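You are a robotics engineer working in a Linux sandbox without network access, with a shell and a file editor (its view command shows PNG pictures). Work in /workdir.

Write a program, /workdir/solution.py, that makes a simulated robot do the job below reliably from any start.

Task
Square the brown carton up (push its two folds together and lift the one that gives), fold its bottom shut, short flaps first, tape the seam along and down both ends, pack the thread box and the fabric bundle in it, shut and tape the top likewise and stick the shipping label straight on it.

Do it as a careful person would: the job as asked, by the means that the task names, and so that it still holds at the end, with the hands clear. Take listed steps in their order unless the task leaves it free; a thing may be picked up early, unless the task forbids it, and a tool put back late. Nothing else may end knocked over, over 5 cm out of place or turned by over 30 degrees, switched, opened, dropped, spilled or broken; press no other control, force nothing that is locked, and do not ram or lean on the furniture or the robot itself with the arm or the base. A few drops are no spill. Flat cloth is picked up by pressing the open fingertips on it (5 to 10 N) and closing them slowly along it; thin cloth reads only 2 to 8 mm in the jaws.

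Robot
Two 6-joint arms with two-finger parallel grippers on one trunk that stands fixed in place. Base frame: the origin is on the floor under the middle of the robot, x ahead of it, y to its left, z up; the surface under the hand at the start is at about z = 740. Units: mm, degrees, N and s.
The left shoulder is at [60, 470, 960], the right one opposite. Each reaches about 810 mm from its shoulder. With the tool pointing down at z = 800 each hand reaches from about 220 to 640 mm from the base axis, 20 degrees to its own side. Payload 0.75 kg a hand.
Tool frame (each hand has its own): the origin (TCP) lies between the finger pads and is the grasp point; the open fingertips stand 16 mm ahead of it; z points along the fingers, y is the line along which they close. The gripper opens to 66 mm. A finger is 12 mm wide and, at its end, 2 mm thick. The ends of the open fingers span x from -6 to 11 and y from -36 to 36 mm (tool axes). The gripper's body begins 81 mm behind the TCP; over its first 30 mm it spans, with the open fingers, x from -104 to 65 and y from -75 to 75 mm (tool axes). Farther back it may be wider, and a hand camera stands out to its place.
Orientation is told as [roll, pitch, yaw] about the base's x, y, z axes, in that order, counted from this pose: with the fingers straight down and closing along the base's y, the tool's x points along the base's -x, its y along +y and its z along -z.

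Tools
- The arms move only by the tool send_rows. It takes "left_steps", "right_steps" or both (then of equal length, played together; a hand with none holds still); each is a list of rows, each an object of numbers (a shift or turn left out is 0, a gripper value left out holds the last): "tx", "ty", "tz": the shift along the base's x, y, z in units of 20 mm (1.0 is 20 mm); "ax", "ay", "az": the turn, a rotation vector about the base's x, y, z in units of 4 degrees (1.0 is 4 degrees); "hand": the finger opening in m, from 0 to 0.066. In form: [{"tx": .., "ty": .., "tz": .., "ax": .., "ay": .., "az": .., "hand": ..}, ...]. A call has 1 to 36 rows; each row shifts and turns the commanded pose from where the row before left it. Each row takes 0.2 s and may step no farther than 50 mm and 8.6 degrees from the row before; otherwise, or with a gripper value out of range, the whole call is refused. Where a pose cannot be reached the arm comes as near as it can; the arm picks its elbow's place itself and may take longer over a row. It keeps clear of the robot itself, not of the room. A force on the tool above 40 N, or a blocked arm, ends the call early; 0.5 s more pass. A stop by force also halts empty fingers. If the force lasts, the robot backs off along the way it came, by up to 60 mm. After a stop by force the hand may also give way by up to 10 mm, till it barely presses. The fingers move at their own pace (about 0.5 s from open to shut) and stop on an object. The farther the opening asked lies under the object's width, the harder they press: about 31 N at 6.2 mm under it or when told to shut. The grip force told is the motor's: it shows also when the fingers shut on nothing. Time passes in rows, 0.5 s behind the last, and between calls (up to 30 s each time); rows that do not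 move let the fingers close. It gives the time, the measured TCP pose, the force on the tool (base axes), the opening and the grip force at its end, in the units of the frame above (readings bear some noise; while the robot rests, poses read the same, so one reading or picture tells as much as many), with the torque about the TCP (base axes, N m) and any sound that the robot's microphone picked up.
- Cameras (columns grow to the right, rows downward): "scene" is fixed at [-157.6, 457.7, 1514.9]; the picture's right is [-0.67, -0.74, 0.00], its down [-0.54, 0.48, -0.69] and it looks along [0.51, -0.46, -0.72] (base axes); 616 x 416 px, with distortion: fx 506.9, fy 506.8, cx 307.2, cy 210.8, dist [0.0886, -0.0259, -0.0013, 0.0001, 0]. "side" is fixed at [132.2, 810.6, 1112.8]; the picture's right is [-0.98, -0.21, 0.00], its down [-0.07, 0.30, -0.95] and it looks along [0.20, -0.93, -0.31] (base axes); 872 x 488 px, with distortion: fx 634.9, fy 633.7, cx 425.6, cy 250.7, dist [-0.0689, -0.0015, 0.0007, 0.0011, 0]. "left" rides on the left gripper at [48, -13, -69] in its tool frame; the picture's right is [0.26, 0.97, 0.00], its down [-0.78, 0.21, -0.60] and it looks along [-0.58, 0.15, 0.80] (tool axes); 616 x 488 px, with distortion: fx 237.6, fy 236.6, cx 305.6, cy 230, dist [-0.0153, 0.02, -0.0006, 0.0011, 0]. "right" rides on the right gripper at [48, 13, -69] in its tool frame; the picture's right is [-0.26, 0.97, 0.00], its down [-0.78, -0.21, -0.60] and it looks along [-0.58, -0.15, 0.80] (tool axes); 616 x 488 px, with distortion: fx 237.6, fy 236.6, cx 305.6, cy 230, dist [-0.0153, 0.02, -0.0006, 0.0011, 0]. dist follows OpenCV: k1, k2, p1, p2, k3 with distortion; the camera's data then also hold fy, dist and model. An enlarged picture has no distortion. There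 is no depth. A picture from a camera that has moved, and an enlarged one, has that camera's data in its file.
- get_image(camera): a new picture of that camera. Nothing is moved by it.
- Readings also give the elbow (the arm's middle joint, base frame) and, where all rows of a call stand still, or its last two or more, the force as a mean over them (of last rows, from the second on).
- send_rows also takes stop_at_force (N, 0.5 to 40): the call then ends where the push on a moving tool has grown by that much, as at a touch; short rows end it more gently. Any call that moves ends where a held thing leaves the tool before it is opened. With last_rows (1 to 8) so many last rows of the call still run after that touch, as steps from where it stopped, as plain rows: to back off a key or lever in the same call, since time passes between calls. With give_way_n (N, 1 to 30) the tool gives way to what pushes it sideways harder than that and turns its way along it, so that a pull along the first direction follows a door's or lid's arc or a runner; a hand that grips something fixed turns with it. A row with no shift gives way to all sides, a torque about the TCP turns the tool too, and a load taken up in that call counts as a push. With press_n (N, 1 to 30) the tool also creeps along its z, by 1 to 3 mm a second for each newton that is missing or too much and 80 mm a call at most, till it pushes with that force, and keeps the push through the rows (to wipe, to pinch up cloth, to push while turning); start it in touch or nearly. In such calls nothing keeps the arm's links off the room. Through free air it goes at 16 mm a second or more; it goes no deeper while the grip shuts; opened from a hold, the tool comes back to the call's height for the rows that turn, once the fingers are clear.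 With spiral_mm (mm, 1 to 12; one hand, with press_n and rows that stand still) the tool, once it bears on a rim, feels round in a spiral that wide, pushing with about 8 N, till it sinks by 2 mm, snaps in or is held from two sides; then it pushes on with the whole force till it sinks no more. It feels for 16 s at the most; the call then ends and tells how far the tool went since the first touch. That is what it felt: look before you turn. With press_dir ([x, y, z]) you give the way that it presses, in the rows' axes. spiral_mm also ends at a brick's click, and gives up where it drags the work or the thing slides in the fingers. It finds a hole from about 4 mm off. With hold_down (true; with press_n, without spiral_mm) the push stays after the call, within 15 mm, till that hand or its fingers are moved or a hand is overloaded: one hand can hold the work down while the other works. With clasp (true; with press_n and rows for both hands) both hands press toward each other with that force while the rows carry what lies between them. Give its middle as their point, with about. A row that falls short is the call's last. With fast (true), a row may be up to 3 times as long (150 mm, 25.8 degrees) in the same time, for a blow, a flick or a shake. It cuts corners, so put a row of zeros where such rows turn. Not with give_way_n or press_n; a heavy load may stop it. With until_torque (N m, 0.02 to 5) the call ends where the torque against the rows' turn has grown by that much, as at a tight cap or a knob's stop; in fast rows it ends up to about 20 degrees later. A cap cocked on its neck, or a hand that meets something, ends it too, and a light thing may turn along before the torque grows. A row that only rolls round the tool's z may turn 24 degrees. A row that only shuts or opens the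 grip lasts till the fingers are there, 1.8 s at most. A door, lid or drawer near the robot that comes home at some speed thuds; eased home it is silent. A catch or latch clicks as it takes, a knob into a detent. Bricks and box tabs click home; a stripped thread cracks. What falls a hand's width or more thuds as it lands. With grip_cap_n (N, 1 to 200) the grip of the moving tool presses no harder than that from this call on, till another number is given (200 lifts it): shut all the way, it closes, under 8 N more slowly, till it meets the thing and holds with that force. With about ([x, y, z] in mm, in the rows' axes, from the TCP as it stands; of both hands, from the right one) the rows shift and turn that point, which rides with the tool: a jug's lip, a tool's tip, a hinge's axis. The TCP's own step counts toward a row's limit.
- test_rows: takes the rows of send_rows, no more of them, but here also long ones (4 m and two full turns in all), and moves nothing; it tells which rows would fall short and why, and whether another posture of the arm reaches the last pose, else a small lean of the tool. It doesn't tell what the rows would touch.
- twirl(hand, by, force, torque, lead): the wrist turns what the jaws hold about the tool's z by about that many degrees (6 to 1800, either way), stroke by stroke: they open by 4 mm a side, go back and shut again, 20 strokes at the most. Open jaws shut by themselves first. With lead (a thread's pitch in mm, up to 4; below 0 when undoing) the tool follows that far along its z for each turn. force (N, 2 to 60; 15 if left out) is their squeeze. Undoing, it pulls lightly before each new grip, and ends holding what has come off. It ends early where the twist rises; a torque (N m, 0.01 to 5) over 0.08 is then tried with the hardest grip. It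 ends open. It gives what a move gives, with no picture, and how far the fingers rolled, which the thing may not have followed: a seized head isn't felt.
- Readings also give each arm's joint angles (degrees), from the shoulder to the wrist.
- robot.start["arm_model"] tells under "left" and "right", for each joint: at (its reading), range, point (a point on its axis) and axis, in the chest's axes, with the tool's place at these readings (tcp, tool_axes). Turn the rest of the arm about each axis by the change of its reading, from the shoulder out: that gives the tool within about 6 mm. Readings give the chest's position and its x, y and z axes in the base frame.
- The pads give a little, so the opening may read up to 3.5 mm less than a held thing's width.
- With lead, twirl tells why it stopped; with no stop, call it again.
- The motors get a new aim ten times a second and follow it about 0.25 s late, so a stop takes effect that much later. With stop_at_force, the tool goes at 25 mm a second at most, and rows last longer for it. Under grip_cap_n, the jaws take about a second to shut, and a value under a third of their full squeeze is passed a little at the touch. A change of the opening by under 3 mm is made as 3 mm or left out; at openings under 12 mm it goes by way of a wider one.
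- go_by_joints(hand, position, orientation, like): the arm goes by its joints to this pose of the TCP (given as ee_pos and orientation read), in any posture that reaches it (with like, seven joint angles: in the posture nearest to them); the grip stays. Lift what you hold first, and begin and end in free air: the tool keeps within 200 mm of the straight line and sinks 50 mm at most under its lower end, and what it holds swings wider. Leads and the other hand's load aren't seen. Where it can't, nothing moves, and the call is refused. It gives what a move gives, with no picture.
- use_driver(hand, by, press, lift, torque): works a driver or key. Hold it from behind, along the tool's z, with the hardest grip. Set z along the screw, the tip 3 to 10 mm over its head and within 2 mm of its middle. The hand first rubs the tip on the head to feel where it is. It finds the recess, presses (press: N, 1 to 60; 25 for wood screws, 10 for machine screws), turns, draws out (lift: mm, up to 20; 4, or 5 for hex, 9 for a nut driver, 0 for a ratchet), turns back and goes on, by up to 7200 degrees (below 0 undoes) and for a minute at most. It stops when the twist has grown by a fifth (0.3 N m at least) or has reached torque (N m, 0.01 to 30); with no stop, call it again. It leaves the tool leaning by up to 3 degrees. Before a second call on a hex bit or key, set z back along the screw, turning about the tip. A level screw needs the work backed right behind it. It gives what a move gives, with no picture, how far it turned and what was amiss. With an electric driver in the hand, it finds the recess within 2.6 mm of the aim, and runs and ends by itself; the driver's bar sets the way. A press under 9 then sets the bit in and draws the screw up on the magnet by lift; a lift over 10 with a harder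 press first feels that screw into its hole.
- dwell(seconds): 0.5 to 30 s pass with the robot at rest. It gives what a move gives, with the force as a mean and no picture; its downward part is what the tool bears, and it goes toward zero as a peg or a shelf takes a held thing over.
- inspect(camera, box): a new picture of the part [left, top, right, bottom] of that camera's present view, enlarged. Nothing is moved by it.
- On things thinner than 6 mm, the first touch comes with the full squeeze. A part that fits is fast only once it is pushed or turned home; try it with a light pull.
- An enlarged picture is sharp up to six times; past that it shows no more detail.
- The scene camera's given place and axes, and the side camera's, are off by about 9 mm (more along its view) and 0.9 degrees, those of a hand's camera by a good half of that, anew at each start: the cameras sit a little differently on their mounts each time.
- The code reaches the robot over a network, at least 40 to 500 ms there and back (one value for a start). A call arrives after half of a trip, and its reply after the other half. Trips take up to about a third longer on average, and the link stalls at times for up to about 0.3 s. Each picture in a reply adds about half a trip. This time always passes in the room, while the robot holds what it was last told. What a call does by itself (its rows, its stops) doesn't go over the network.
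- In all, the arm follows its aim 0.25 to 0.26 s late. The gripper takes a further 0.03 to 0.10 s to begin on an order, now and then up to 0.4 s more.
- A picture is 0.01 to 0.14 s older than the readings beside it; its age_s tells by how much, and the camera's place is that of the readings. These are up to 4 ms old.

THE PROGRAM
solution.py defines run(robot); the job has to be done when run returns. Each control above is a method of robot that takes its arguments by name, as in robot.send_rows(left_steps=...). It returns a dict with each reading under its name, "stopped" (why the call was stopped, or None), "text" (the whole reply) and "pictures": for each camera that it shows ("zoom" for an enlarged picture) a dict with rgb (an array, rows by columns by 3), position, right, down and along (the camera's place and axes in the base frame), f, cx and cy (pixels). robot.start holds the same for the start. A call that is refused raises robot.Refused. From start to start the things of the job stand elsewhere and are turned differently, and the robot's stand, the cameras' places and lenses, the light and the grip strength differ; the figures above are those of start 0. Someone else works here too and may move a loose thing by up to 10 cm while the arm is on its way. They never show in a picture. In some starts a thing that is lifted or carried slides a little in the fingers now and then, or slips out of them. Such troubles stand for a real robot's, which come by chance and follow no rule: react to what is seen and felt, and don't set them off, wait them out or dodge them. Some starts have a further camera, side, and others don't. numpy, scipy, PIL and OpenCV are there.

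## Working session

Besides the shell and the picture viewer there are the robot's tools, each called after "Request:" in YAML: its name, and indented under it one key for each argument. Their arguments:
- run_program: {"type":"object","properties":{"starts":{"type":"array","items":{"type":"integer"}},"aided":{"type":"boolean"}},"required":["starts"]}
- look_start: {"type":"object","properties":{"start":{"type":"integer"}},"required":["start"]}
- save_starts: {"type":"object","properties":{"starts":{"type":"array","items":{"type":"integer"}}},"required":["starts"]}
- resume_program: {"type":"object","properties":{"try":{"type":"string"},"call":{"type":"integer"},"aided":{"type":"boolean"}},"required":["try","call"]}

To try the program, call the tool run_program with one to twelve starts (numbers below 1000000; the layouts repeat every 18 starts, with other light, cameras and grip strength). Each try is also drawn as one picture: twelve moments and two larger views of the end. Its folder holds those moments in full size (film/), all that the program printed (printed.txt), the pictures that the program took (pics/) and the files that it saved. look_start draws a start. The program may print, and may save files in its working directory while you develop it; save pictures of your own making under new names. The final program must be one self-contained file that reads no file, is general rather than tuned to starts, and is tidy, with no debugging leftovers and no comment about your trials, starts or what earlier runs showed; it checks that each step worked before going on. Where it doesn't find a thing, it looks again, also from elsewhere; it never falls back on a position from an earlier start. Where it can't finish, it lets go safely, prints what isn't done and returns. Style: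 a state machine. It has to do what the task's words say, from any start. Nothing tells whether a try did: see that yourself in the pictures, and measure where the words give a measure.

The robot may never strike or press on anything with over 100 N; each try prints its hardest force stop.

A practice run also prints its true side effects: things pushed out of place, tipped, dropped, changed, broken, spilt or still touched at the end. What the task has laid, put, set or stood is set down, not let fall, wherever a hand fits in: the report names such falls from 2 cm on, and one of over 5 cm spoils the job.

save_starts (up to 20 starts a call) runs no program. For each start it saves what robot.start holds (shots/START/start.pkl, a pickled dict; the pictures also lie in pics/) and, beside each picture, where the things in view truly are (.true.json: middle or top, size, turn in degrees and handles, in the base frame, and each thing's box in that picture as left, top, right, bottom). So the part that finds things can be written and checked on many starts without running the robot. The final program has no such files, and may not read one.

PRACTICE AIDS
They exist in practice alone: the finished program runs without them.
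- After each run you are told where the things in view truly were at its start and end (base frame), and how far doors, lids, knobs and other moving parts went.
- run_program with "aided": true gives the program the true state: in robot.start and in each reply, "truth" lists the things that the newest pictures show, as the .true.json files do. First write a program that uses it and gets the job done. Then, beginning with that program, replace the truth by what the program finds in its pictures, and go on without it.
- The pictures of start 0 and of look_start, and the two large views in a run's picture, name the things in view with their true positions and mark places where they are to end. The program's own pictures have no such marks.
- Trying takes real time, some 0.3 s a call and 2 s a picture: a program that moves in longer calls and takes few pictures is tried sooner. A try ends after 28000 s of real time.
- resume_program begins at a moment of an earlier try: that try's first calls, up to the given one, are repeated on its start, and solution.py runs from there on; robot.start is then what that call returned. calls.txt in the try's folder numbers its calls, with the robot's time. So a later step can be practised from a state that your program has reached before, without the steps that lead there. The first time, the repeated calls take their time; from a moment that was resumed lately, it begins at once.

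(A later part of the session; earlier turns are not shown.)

```bash
cd /workdir && wc -l src/*.py && cat dev/ex.py && cat dev/te.py | head -120
```

```text
   130 src/a_geometry.py
   322 src/b_arms.py
   130 src/c_things.py
   256 src/d_view.py
   177 src/e_eyes.py
   144 src/f_open.py
   201 src/g_shut.py
   298 src/h_tape.py
   169 src/i_pack.py
   145 src/j_label.py
   114 src/z_run.py
  2086 total
"""experiment helpers on top of src/"""
import sys,glob,os,pickle,time
sys.path.insert(0,'/workdir/dev')
for f in sorted(glob.glob('/workdir/src/*.py')): exec(compile(open(f).read(),f,'exec'))
import xl
from xl import Rec,log,zoom,brief
np.set_printoptions(precision=1,suppress=True,linewidth=170)
def I(v): return ' '.join(str(int(round(x))) for x in np.ravel(v))
def show(A,tag='',hands=HANDS):
    t=f"{tag}#{getattr(A.robot,'_n','')}"
    for h in hands: t+=f" | {h[0]} tip {I(A.tip(h))} lead {I(A.lead(h))} F {I(A.force[h])} g{A.opening[h]:.0f}"
    print(t)
def truth(A,tag='',cams=('side',),extra=()):
    T={}
    for c in cams:
        for t in A.robot.get_image(camera=c).get('truth',[]): T[t['name']]=t
    brief({'truth':list(T.values())},'   T '+tag)
    for n,t in T.items():
        if any(e in n for e in extra): print('     ',{k:v for k,v in t.items() if k not in('box','shut_open','moves')})
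    return T
def startno(): return int(os.getcwd().split('start')[-1])
def wall(T):
    for n in('left wall','right wall'):
        if 'brown carton '+n in T: return T['brown carton '+n]['now']
    return 180-T['brown carton back wall']['now']
def lean(h,t,x): return axes((0,-SIDE[h]*sin(t),-cos(t)),x=x)
def tube(T):
    """carton pose from truth: x along long side (left wall +), y front->back, z to the top flaps; skew"""
    g=lambda n: vec(*T['brown carton'+n]['centre']) if 'brown carton'+n in T else None
    f,b,l,r=g(''),g(' back wall'),g(' left wall'),g(' right wall')
    c=(f+b)/2 if f is not None and b is not None else (l+r)/2
    y=unit(b-f) if f is not None and b is not None else None
    x=unit(l-r) if l is not None and r is not None else unit(l-c) if l is not None else unit(c-r)
    z=unit(np.cross(x,y)); return Pose(c,axes(z,x=x))
def tb(A,tag,cams=('scene','side')):
    T={}
    for c in cams:
        for t in A.robot.get_image(camera=c).get('truth',[]): T[t['name']]=t
    s=' '.join(''.join(w[0] for w in n.replace('back','k').split()[2:])+f"={t['now']:.0f}" for n,t in sorted(T.items()) if n.startswith('brown carton') and 'now' in t and (abs(t['now'])>1.5))
    try: B=tube(T); print('   T',tag,'c',I(B.p),'x',I(100*B.R[:,0]),'z',I(100*B.R[:,2]),s); T['B']=B
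    except Exception as e: print('   T',tag,s,'nopose')
    return T
def gunpose(A,T,tag=''):
    """gun pose from truth (centre, handle point) and the closing axis; returns it and the tool's pose in it"""
    t=T.get('red tape gun')
    if t is None: print('     no gun'); return None,None
    c=vec(*t['centre']); d=c-vec(*t['handles'][0]); y=-A.at['right'].R[:,1]
    z=unit(np.cross(d,y)); R=axes(z,x=d)@rz(-heading((88,17))); G=Pose(c,R); H=G.inv()@A.at['right']
    print('     gun',tag,'roller',I(G(ROLLER)),'x',I(100*R[:,0]),'z',I(100*R[:,2]),'tilt',t['tilt'],'tcp in gun',I(H.p),'alpha',I(heading((-H.R[2,2],H.R[0,2]))),'twist',I(np.degrees(np.arcsin(H.R[0,1]))))
    return G,H
exec(compile(open('/workdir/dev/te.py').read(),'te.py','exec'))
"""dev wrappers: logging eyes/job, state snapshots for resuming"""
import traceback,json
def parse(T):
    B=tube(T); end='top' if B.R[2,2]>0 else 'bottom'; yaw=wrap(B.yaw+45,180)-45
    H=Pose(B.p+(0,0,50.5),rz(yaw)); ang={}
    for n,t in T.items():
        if n.endswith(end+' flap'):
            q=H.inv()(t['pivot']); ang[('left' if q[1]>0 else 'right') if abs(q[1])>40 else ('far' if q[0]>0 else 'near')]=t['now']
    return H,ang,end,np.degrees(np.arccos(abs(B.R[2,2])))
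def true_tube(T):
    if 'brown carton' in T: t=T['brown carton']; return vec(*t['centre'][:2],t['yaw']+90,wall(T))
    a,b=[vec(*T['brown carton front %s flap'%e]['centre']) for e in('bottom','top')]; return vec(*((a+b)/2)[:2],heading(b-a),wall(T))
def true_box(T):
    H,ang,end,tilt=parse(T); return vec(*H.p[:2],H.yaw,wall(T),*[ang.get(k,999) for k in FLAPS]),end,tilt
TNAMES={'thread box':'thread box','label':'shipping label','fabric bundle':'fabric bundle','tape gun':'red tape gun'}
def truthline(T,name,stance):
    try:
        if name!='carton': t=T[TNAMES[name]]; return I(t['centre'][:2])+' '+I(t['yaw']+90*(name=='label'))
        if stance=='lying': return I(true_tube(T))
        if stance=='tipped': B=tube(T); return I(B.p)+' z '+I(100*B.R[:,2])
        v,end,tilt=true_box(T); return I(v).replace('999','?')+(f' tilt {tilt:.0f} z {parse(T)[0].p[2]:.0f}' if tilt>1.5 else '')
    except Exception: return ''
def true_roller(T):
    try:
        t=T['red tape gun']; B=parse(T)[0]; d=B.R.T@(vec(*t['centre'])-vec(*t['handles'][0])); c=B.inv()(t['centre'])
        psi=np.degrees(np.arctan2(-d[0],-d[2]))+10.4; side=np.degrees(np.arcsin(d[1]/np.linalg.norm(d)))
        return I(c+rx(side)@ry(psi)@NOSE_DOWN@ROLLER-(0,0,CARD))+f' psi {psi:.0f} side {side:.0f} box {I(B.p)} {B.yaw:.0f}'
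    except Exception: return ''
_Eyes,_Job=Eyes,Job
class Stop(Exception): pass
class Tap:
    def __init__(s,robot): s.r=robot; s.pics={}; s.T={}
    def get_image(s,camera):
        o=s.r.get_image(camera=camera); s.pics[camera]=o['pictures'][camera]
        for t in o.get('truth',[]): s.T[t['name']]=t
        return o
class Eyes(_Eyes):
    state=''; n=0
    def __init__(s,robot,arms): _Eyes.__init__(s,Tap(robot),arms)
    def save(s,tag):
        t=s.robot; T=t.T
        if t.pics:
            with open('looks.pkl','ab') as f: pickle.dump(dict(tag=tag,state=s.state,n=t.r._n,pics=t.pics,at={h:(p.p,p.R) for h,p in s.arms.reading.items()},joints=dict(s.arms.joints),opening=dict(s.arms.opening),truth=T,cal=(s.calibration.errors,s.calibration.root,{h:list(v) for h,v in s.calibration.seats.items()}),seen={k:(skey(f.shape),f.values) for k,f in s.seen.items()}),f)
            s.n+=1
        t.pics={}; t.T={}; return T
    def views_from(s,*a):
        if s.save('missed'): print('   (no find)')
        return _Eyes.views_from(s,*a)
    def accept(s,name,fit):
        n=s.n; T=s.save(name); r=_Eyes.accept(s,name,fit); k=skey(fit.shape)
        print(f'   L{n} {k[:6]} {I(fit.values)} f{fit.found:.2f}/{fit.sought:.0f} | T',truthline(T,name,k)); return r
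    def again(s,name,hands):
        r=_Eyes.again(s,name,hands)
        if not r: print(f'   L{s.n} NOT SEEN AGAIN',truthline(s.save('lost'),name,skey(s.seen[name].shape)))
        return r
    def gun_hold(s):
        try: H=_Eyes.gun_hold(s)
        finally: n=s.n; T=s.save('gun_hold')
        t=T.get('red tape gun'); G=s.arms.at['right']@H.inv()
        print(f'   L{n} gun alpha',I(heading((-H.R[2,2],H.R[0,2]))),'tcp',I(H.p),'centre',I(G.p),'| T',t and t['centre']); return H
    def gun_error(s,box,gun):
        er=_Eyes.gun_error(s,box,gun); n=s.n; T=s.save('gun_error')
        print(f'   L{n} roller est',I(box.inv()(gun(ROLLER))-(0,0,CARD)),'err',er is not None and I(er),'| T',true_roller(T)); return er
    def ends_taped(s):
        r=_Eyes.ends_taped(s); n=s.n; s.save('far'); print(f'   L{n} ends',r); return r
    def snap(s,tag,hands=HANDS):
        for h in hands: s.robot.get_image(h)
        print(f'   L{s.n} snap',tag); return s.save(tag)
def skey(shape): return next(k for k,v in {**STANCES,**THINGS,'stuck':STUCK_LABEL,'fallen':FALLEN_LABEL}.items() if v is shape)
def _plain(o):
    if isinstance(o,Pose): return ('POSE',o.p,o.R,o.push)
    if isinstance(o,dict): return {k:_plain(v) for k,v in o.items()}
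    if isinstance(o,tuple): return tuple(_plain(v) for v in o)
    return o
def _posed(o):
    if isinstance(o,tuple) and len(o)==4 and isinstance(o[0],str) and o[0]=='POSE': return Pose(*o[1:])
    if isinstance(o,dict): return {k:_posed(v) for k,v in o.items()}
    if isinstance(o,tuple): return tuple(_posed(v) for v in o)
    return o
OPT={}
class Job(_Job):
    def __init__(s,robot):
        _Job.__init__(s,robot); s.first=None
        if robot.start['t']>1: s.restore(robot)
    def snapshot(s,state):
        a,e=s.arms,s.eyes
        d=dict(t=a.reply['t'],n=s.robot._n,state=state.__name__,pos={h:a.reading[h].p for h in HANDS},job={k:v for k,v in s.__dict__.items() if k not in('robot','arms','eyes','first','roller')},aim=a.aim,obstacle=a.obstacle,
               drives={h:d.__dict__ for h,d in a.drives.items()},cal=e.calibration.__dict__,seen={k:(skey(f.shape),f.values) for k,f in e.seen.items()})
        with open('states.pkl','ab') as f: pickle.dump(_plain(d),f)
    def restore(s,robot):
        f=open(f"/workdir/runs/{OPT['resume'][0]}/states.pkl",'rb'); L=[]
        while True:
            try: L.append(pickle.load(f))
            except EOFError: break
        d=_posed([x for x in L if x['n']==OPT['resume'][1]][-1]); a,e=s.arms,s.eyes
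        s.__dict__.update(d['job']); a.obstacle=d['obstacle']; e.calibration.__dict__.update(d['cal'])
        for h in HANDS: a.drives[h].__dict__.update(d['drives'][h])
        a.read(robot.start); a.aim=d['aim']; s.first=globals()[OPT.get('first',d['state'])]
        for k,(key,v) in d['seen'].items(): e.seen[k]=type('F',(),dict(shape={**STANCES,**THINGS,'fallen':FALLEN_LABEL}[key],values=v,views=[],cameras=[]))()
        print('restored',d['state'],'off',[I(a.reading[h].p-d['pos'][h]) for h in HANDS])
    def note(s,tag):
        if callable(tag):
            s.eyes.state=tag.__name__; s.snapshot(tag)
            print('==',tag.__name__,'#',s.robot._n,'t',I(s.arms.reply['t']))
            if (tag.__name__,s.end) in OPT.get('until',()) or s.retries>=OPT.get('limit',9) and tag not in(look_at_carton,start_over) or s.arms.reply['t']>OPT.get('seconds',1e9): raise Stop()
            return
        if s.eyes.state in('line_up_gun','tape_far_half','tape_near_half') and s.roller.lag is not None:
            print(f'  {tag}#{s.robot._n} lag',I(s.roller.lag),'Fl',I(s.arms.force['left']),'Fr',I(s.arms.force['right']),'| T',true_roller({t['name']:t for t in s.arms.reply.get('truth',[])}),*s.arms.sounds)
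        else: show(s.arms,'  '+tag)
        if tag in OPT.get('snaps',()) or tag=='trouble':
            T=s.eyes.snap(tag)
            if T and 'carton' in s.eyes.seen: print('      T',truthline(T,'carton',skey(s.eyes.seen['carton'].shape)))
        if tag in OPT.get('shots',()) or tag=='trouble': zoom(s.robot,'scene',(410,-40,860),430)
_run=run
def go(robot,**kw):
    log(); robot=Rec(robot); OPT.update(kw)
    try:
        if 'resume' in kw:
            src=open('/workdir/src/z_run.py').read(); src=src[src.index('def run('):].replace('def run(','def run2(').replace('    while state ','    state = job.first\n    while state ')
            exec(src,globals()); run2(robot)
```

```bash
cd /workdir && cat src/j_label.py src/z_run.py
```

```text
# ---------------------------------------------------------------- the label

def label_place(box):
    return box @ Pose((0, 30, CARD))


class Pinch:
    """The left fingers over and under an edge of the label: its near end (side 0) or its left edge (side -90)."""

    DEPTH = 14.0

    def __init__(self, side, slant, camera):
        self.inward, self.slant = rz(side) @ EX, slant
        self.span = np.abs(self.inward[:2]) @ LABEL
        R = rz(side + slant) @ axes((cos(25), 0, -sin(25)), x=camera * EY)
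        self.hold = tool((self.DEPTH - self.span / 2) * self.inward, R)  # in the label's frame

    def lowering(self, box, angle):
        """The hand's pose while the label, stuck at its other edge, rises to the fingers at this angle.

        A label that is held at a slant turns as it comes down, by a fifth of that slant.
        """
        place, free = label_place(box) @ Pose(R=rz(-self.slant / 5)), self.span - self.DEPTH
        return (place @ self.hold).shifted(free * (1 - cos(angle)) * place.R @ self.inward + (free * sin(angle) + 2) * EZ)


def next_when_sealed(job):
    """The state that follows for the packed and taped carton; None when the job is done."""
    job.label = job.eyes.stuck_label()
    job.note("label %s" % (job.label and np.r_[job.box.inv()(job.label.p)[:2], wrap(job.label.yaw - job.box.yaw, 180)]))
    if not job.label:
        return shift_carton if astray(job.box, 50, 18) else take_label
    return None if job.wiped else wipe_label


def take_label(job):
    """Pinches the end of the label that stands out and draws it off the feeder."""
    arms = job.arms

    def grip(pinch, along=0.0, up=0.0):
        label = facing_away(job.eyes.pose("label"), "left")
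        return (label @ pinch.hold).shifted(label.R @ (along, 0, up))

    def merit(pinch):
        poses = [grip(pinch, -45, 70), grip(pinch), grip(pinch, -100, 31), pinch.lowering(job.box, 5)]
        poses += line(grip(pinch, -100, 140), pinch.lowering(job.box, 42).shifted(30 * EZ), 12)
        return min(25, *(ease("left", pose) for pose in poses)) - abs(pinch.slant) / 3

    if job.pinch and job.eyes.label_fallen():
        return take_fallen_label
    job.eyes.thing("label", "left")
    pinch = job.pinch = max((Pinch(0, slant, camera) for slant in range(-30, 31, 10) for camera in (1, -1)), key=merit)
    job.approach("label", lambda: {"left": grip(pinch, -45, 70)}, {"left": 36})
    job.must(arms.move({"left": grip(pinch, -35, 5)}, step=12), "met something at the label")
    arms.settle(["left"])
    job.note("pregrasp")
    job.must(arms.move({"left": grip(pinch)}, step=6), "met something at the label")
    arms.grip({"left": 0})
    job.note("pinched")
    job.must(arms.move({"left": [grip(pinch, -50, 6), grip(pinch, -100, 31)]}, step=7), "could not draw the label off")
    job.note("drawn")
    return lift_label


def take_fallen_label(job):
    """Pinches a label that leans on its feeder by its left edge, and lifts it off."""
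    arms = job.arms
    job.pinch = Pinch(-90, -10, -1)

    def grip(out=0.0, off=0.0, up=0.0):
        label = job.eyes.pose("label") @ label_slope(job.eyes.seen["label"].values[3])
        return {"left": (label @ job.pinch.hold.shifted((4, out - 2, off))).shifted(up * EZ)}

    job.approach("label", lambda: grip(50, 25, 45), {"left": 26})
    job.must(arms.move(grip(34, 8), step=10), "met something beside the label")
    arms.settle(["left"])
    job.note("pregrasp")
    job.must(arms.move(grip(), step=6), "met something at the label")
    arms.move(grip(0, 8), rows=5, grips={"left": 0})
    job.note("pinched")
    job.must(arms.move(grip(0, 45, 15), step=7), "could not lift the label")
    job.note("drawn")
    return lift_label


def lift_label(job):
    """Lifts the label, which hangs from the fingers, higher than the carton."""
    arms = job.arms
    arms.shift({"left": max(job.box.p[2] + 120 - arms.tip("left")[2], 15) * EZ})
    arms.settle(["left"])
    return carry_label


def carry_label(job):
    """Brings the label over its place."""
    job.find_carton(["right"])
    job.must(job.arms.move({"left": job.pinch.lowering(job.box, 42).shifted(30 * EZ)}), "could not carry the label")
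    job.arms.settle(["left"])
    job.note("label over")
    return lay_label


def label_finger(label, x, y=0.0, height=0.0, push=0.0):
    """The right hand's shut fingers on the label."""
    return (label @ tool((x, y, height), leaning(-EY, 28, -EY))).pushing(-push * EZ)


def lay_label(job):
    """Lays the label down from its free edge, and holds it there while the left fingers leave it."""
    arms, pinch, place = job.arms, job.pinch, label_place(job.box)

    def finger(inward, *rest):
        return label_finger(place, *inward * pinch.inward[:2], *rest)

    way, edge = [pinch.lowering(job.box, angle) for angle in (42, 34, 26, 18, 11, 5)], pinch.span / 2 - 17
    job.must(arms.move({"left": way}, step=7), "could not lay the label down")
    job.note("label laid")
    arms.travel({"right": finger(edge, 30)}, grips={"right": 0})
    dabs = [finger(edge), finger(edge, 0, 7), finger(edge, 14), finger(5, 16), finger(5), finger(5, 0, 7)]
    job.must(arms.move({"right": dabs}, step=8), "could not press the label")
    job.note("pressed")
    arms.move({"left": way[-1].shifted(7 * EZ)}, rows=4, grips={"left": 14})
    job.note("opened")
    arms.shift({"left": place.R @ (3 * EZ - 35 * pinch.inward)}, step=5)
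    job.note("out")
    arms.shift({"left": place.R @ (-40, 70, 70)})
    arms.move({"right": finger(5, 60)}, step=12)
    return look_at_carton


def wipe_label(job):
    """Strokes the label down from its middle to its ends and corners, while the left hand holds the carton."""
    arms = job.arms
    label = job.label @ Pose(R=rz(180 * (job.label.R[:, 0] @ job.box.R[:, 0] < 0)))
    holding = job.box @ tool((-90, 50, CARD), leaning(rz(30) @ EY, 50, -rz(30) @ EY))
    arms.travel({"left": holding.shifted(30 * EZ), "right": label_finger(label, 10, 0, 30)}, grips=dict.fromkeys(HANDS, 0))
    job.must(arms.move({"left": [holding, holding.pushing(-17 * EZ)]}, step=8), "could not hold the carton")
    strokes = []
    for x, y in ((-50, 0), (54, 0), (-50, 27), (-50, -27), (54, -27), (54, 27)):
        strokes += [label_finger(label, *spot) for spot in ((0, y / 3, 14), (0, y / 3, 0, 6), (x / 4, y, 0, 6), (x, y, 0, 6), (x, y, 14))]
    job.must(arms.move({"right": strokes}, step=14), "could not wipe the label on")
    job.note("wiped")
    arms.move({"left": holding.shifted((-30, 70, 70)), "right": arms.aim["right"].shifted((0, -80, 70))})
    job.wiped = True
    return look_at_carton
# ---------------------------------------------------------------- the state machine

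def look_at_carton(job):
    """Sees how far the job has got."""
    stance = job.find_carton()
    if stance == "lying":
        return next_when_lying(job)
    if stance == "tipped":
        return stand_on_bottom
    job.end = stance
    return next_when_standing(job)


def start_over(job):
    """Opens the fingers, draws the hands back along them and lifts them clear."""
    arms = job.arms
    for hand in HANDS:
        arms.carry(hand, 0)
    arms.move({h: Pose(arms.at[h].p, arms.at[h].R) for h in HANDS}, rows=4,
              grips={h: arms.opening[h] + 30 for h in HANDS}, grip_cap_n=200)
    for _ in range(2):
        if arms.shift({h: (-45 * arms.at[h].R[:, 2] + 30 * EZ) * (arms.tip(h)[2] < TABLE + 280) for h in HANDS}, step=12):
            break
    arms.settle(HANDS)
    return look_at_carton


# The state that follows a trouble in a state, if not start_over: what a hand holds is first set down.
AFTER_TROUBLE = {**dict.fromkeys((take_gun, fetch_gun, leave_seam, return_gun), lift_gun),
                 **dict.fromkeys((line_up_gun, tape_far_half, tape_near_half), leave_seam),
                 pack: put_back, carry_label: lift_label, start_over: look_at_carton}
PATIENCE = {look_at_carton: 60, start_over: 30, snap_open: 12, place_flat: 12}  # how often a state is tried for an end of the carton, if not 7 times


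class Job:
    """What the states share."""

    def __init__(self, robot):
        self.robot, self.arms = robot, Arms(robot)
        self.eyes = Eyes(robot, self.arms)
        self.stances, self.end, self.retries = ("lying",), "bottom", 0
        self.splayed, self.sealed, self.packed = set(), set(), set()
        self.strip_sounded_right, self.taken = {}, {}
        self.opening_place = self.gun_home = self.roller = self.pinch = self.label = self.lost = None
        self.gun_hold, self.wiped = gun_hold(), False

    @property
    def box(self):
        return self.eyes.pose("carton")

    @property
    def wall(self):
        return max(self.eyes.seen["carton"].values[3], 0)

    @property
    def flaps(self):
        return dict(zip(FLAPS, self.eyes.seen["carton"].values[4:]))

    @staticmethod
    def must(worked, otherwise):
        if not worked:
            raise Trouble(otherwise)

    def find_carton(self, hands=HANDS):
        """Looks for the carton with these hands' cameras, and tells its stance."""
        possible = ("bottom", "tipped", "top") if "bottom" in self.sealed else ("lying", "bottom")
        self.stances = (self.eyes.carton(self.stances, possible, hands),)
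        return self.stances[0]

    def undone(self):
        steps = {"the bottom is not shut and taped": "bottom" in self.sealed,
                 **{"the %s is not packed" % name: name in self.packed for name in GOODS},
                 "the top is not shut and taped": "top" in self.sealed,
                 "the tape gun is not back in its place": not self.gun_home,
                 "the label is not stuck on": self.label and self.wiped,
                 "the label is not straight": not self.label or abs(wrap(self.label.yaw - self.box.yaw, 180)) < 10}
        return [step for step, done in steps.items() if not done]

    def approach(self, name, places, grips=None):
        """Takes the open hands to their places() near a thing, and looks at it again from there. Gives its pose.

        A thing that can't be seen from there is looked for anew, and trusted if that finds it where it was.
        """
        for _ in range(3):
            before, hands = self.eyes.pose(name), list(places())
            self.arms.travel(places(), dict.fromkeys(hands, WIDE))
            if not self.eyes.again(name, hands):
                lost, self.lost = self.lost, before
                self.must(lost and lost.gap(before)[0] < 12, "the %s is no longer where it was" % name)
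            if max(before.gap(self.eyes.pose(name)) / vec(18, 6)) < 1:
                self.must(self.arms.move(places(), rows=3, grips=grips), "met something near the " + name)
                self.arms.settle(hands)
                self.note("approached")
                return self.eyes.pose(name)
        raise Trouble("the %s does not keep still" % name)


def run(robot):
    job, state, visits, troubles, given_up = Job(robot), look_at_carton, Counter(), 0, False
    while state and not (given_up and state is look_at_carton):
        job.retries = visits[state, job.end]
        visits[state, job.end] += 1
        job.note(state)
        try:
            if job.retries >= PATIENCE.get(state, 7):
                given_up = True
                raise Trouble("tried too often")
            state = state(job)
        except (Trouble, robot.Refused, ValueError) as trouble:
            print("%s: %s" % (state.__name__, trouble))
            job.note("trouble")
            state, troubles = AFTER_TROUBLE.get(state, start_over), troubles + 1
            given_up = given_up or troubles > 20
    print("Not done: " + "; ".join(job.undone()) if job.undone() else "Done.")
```

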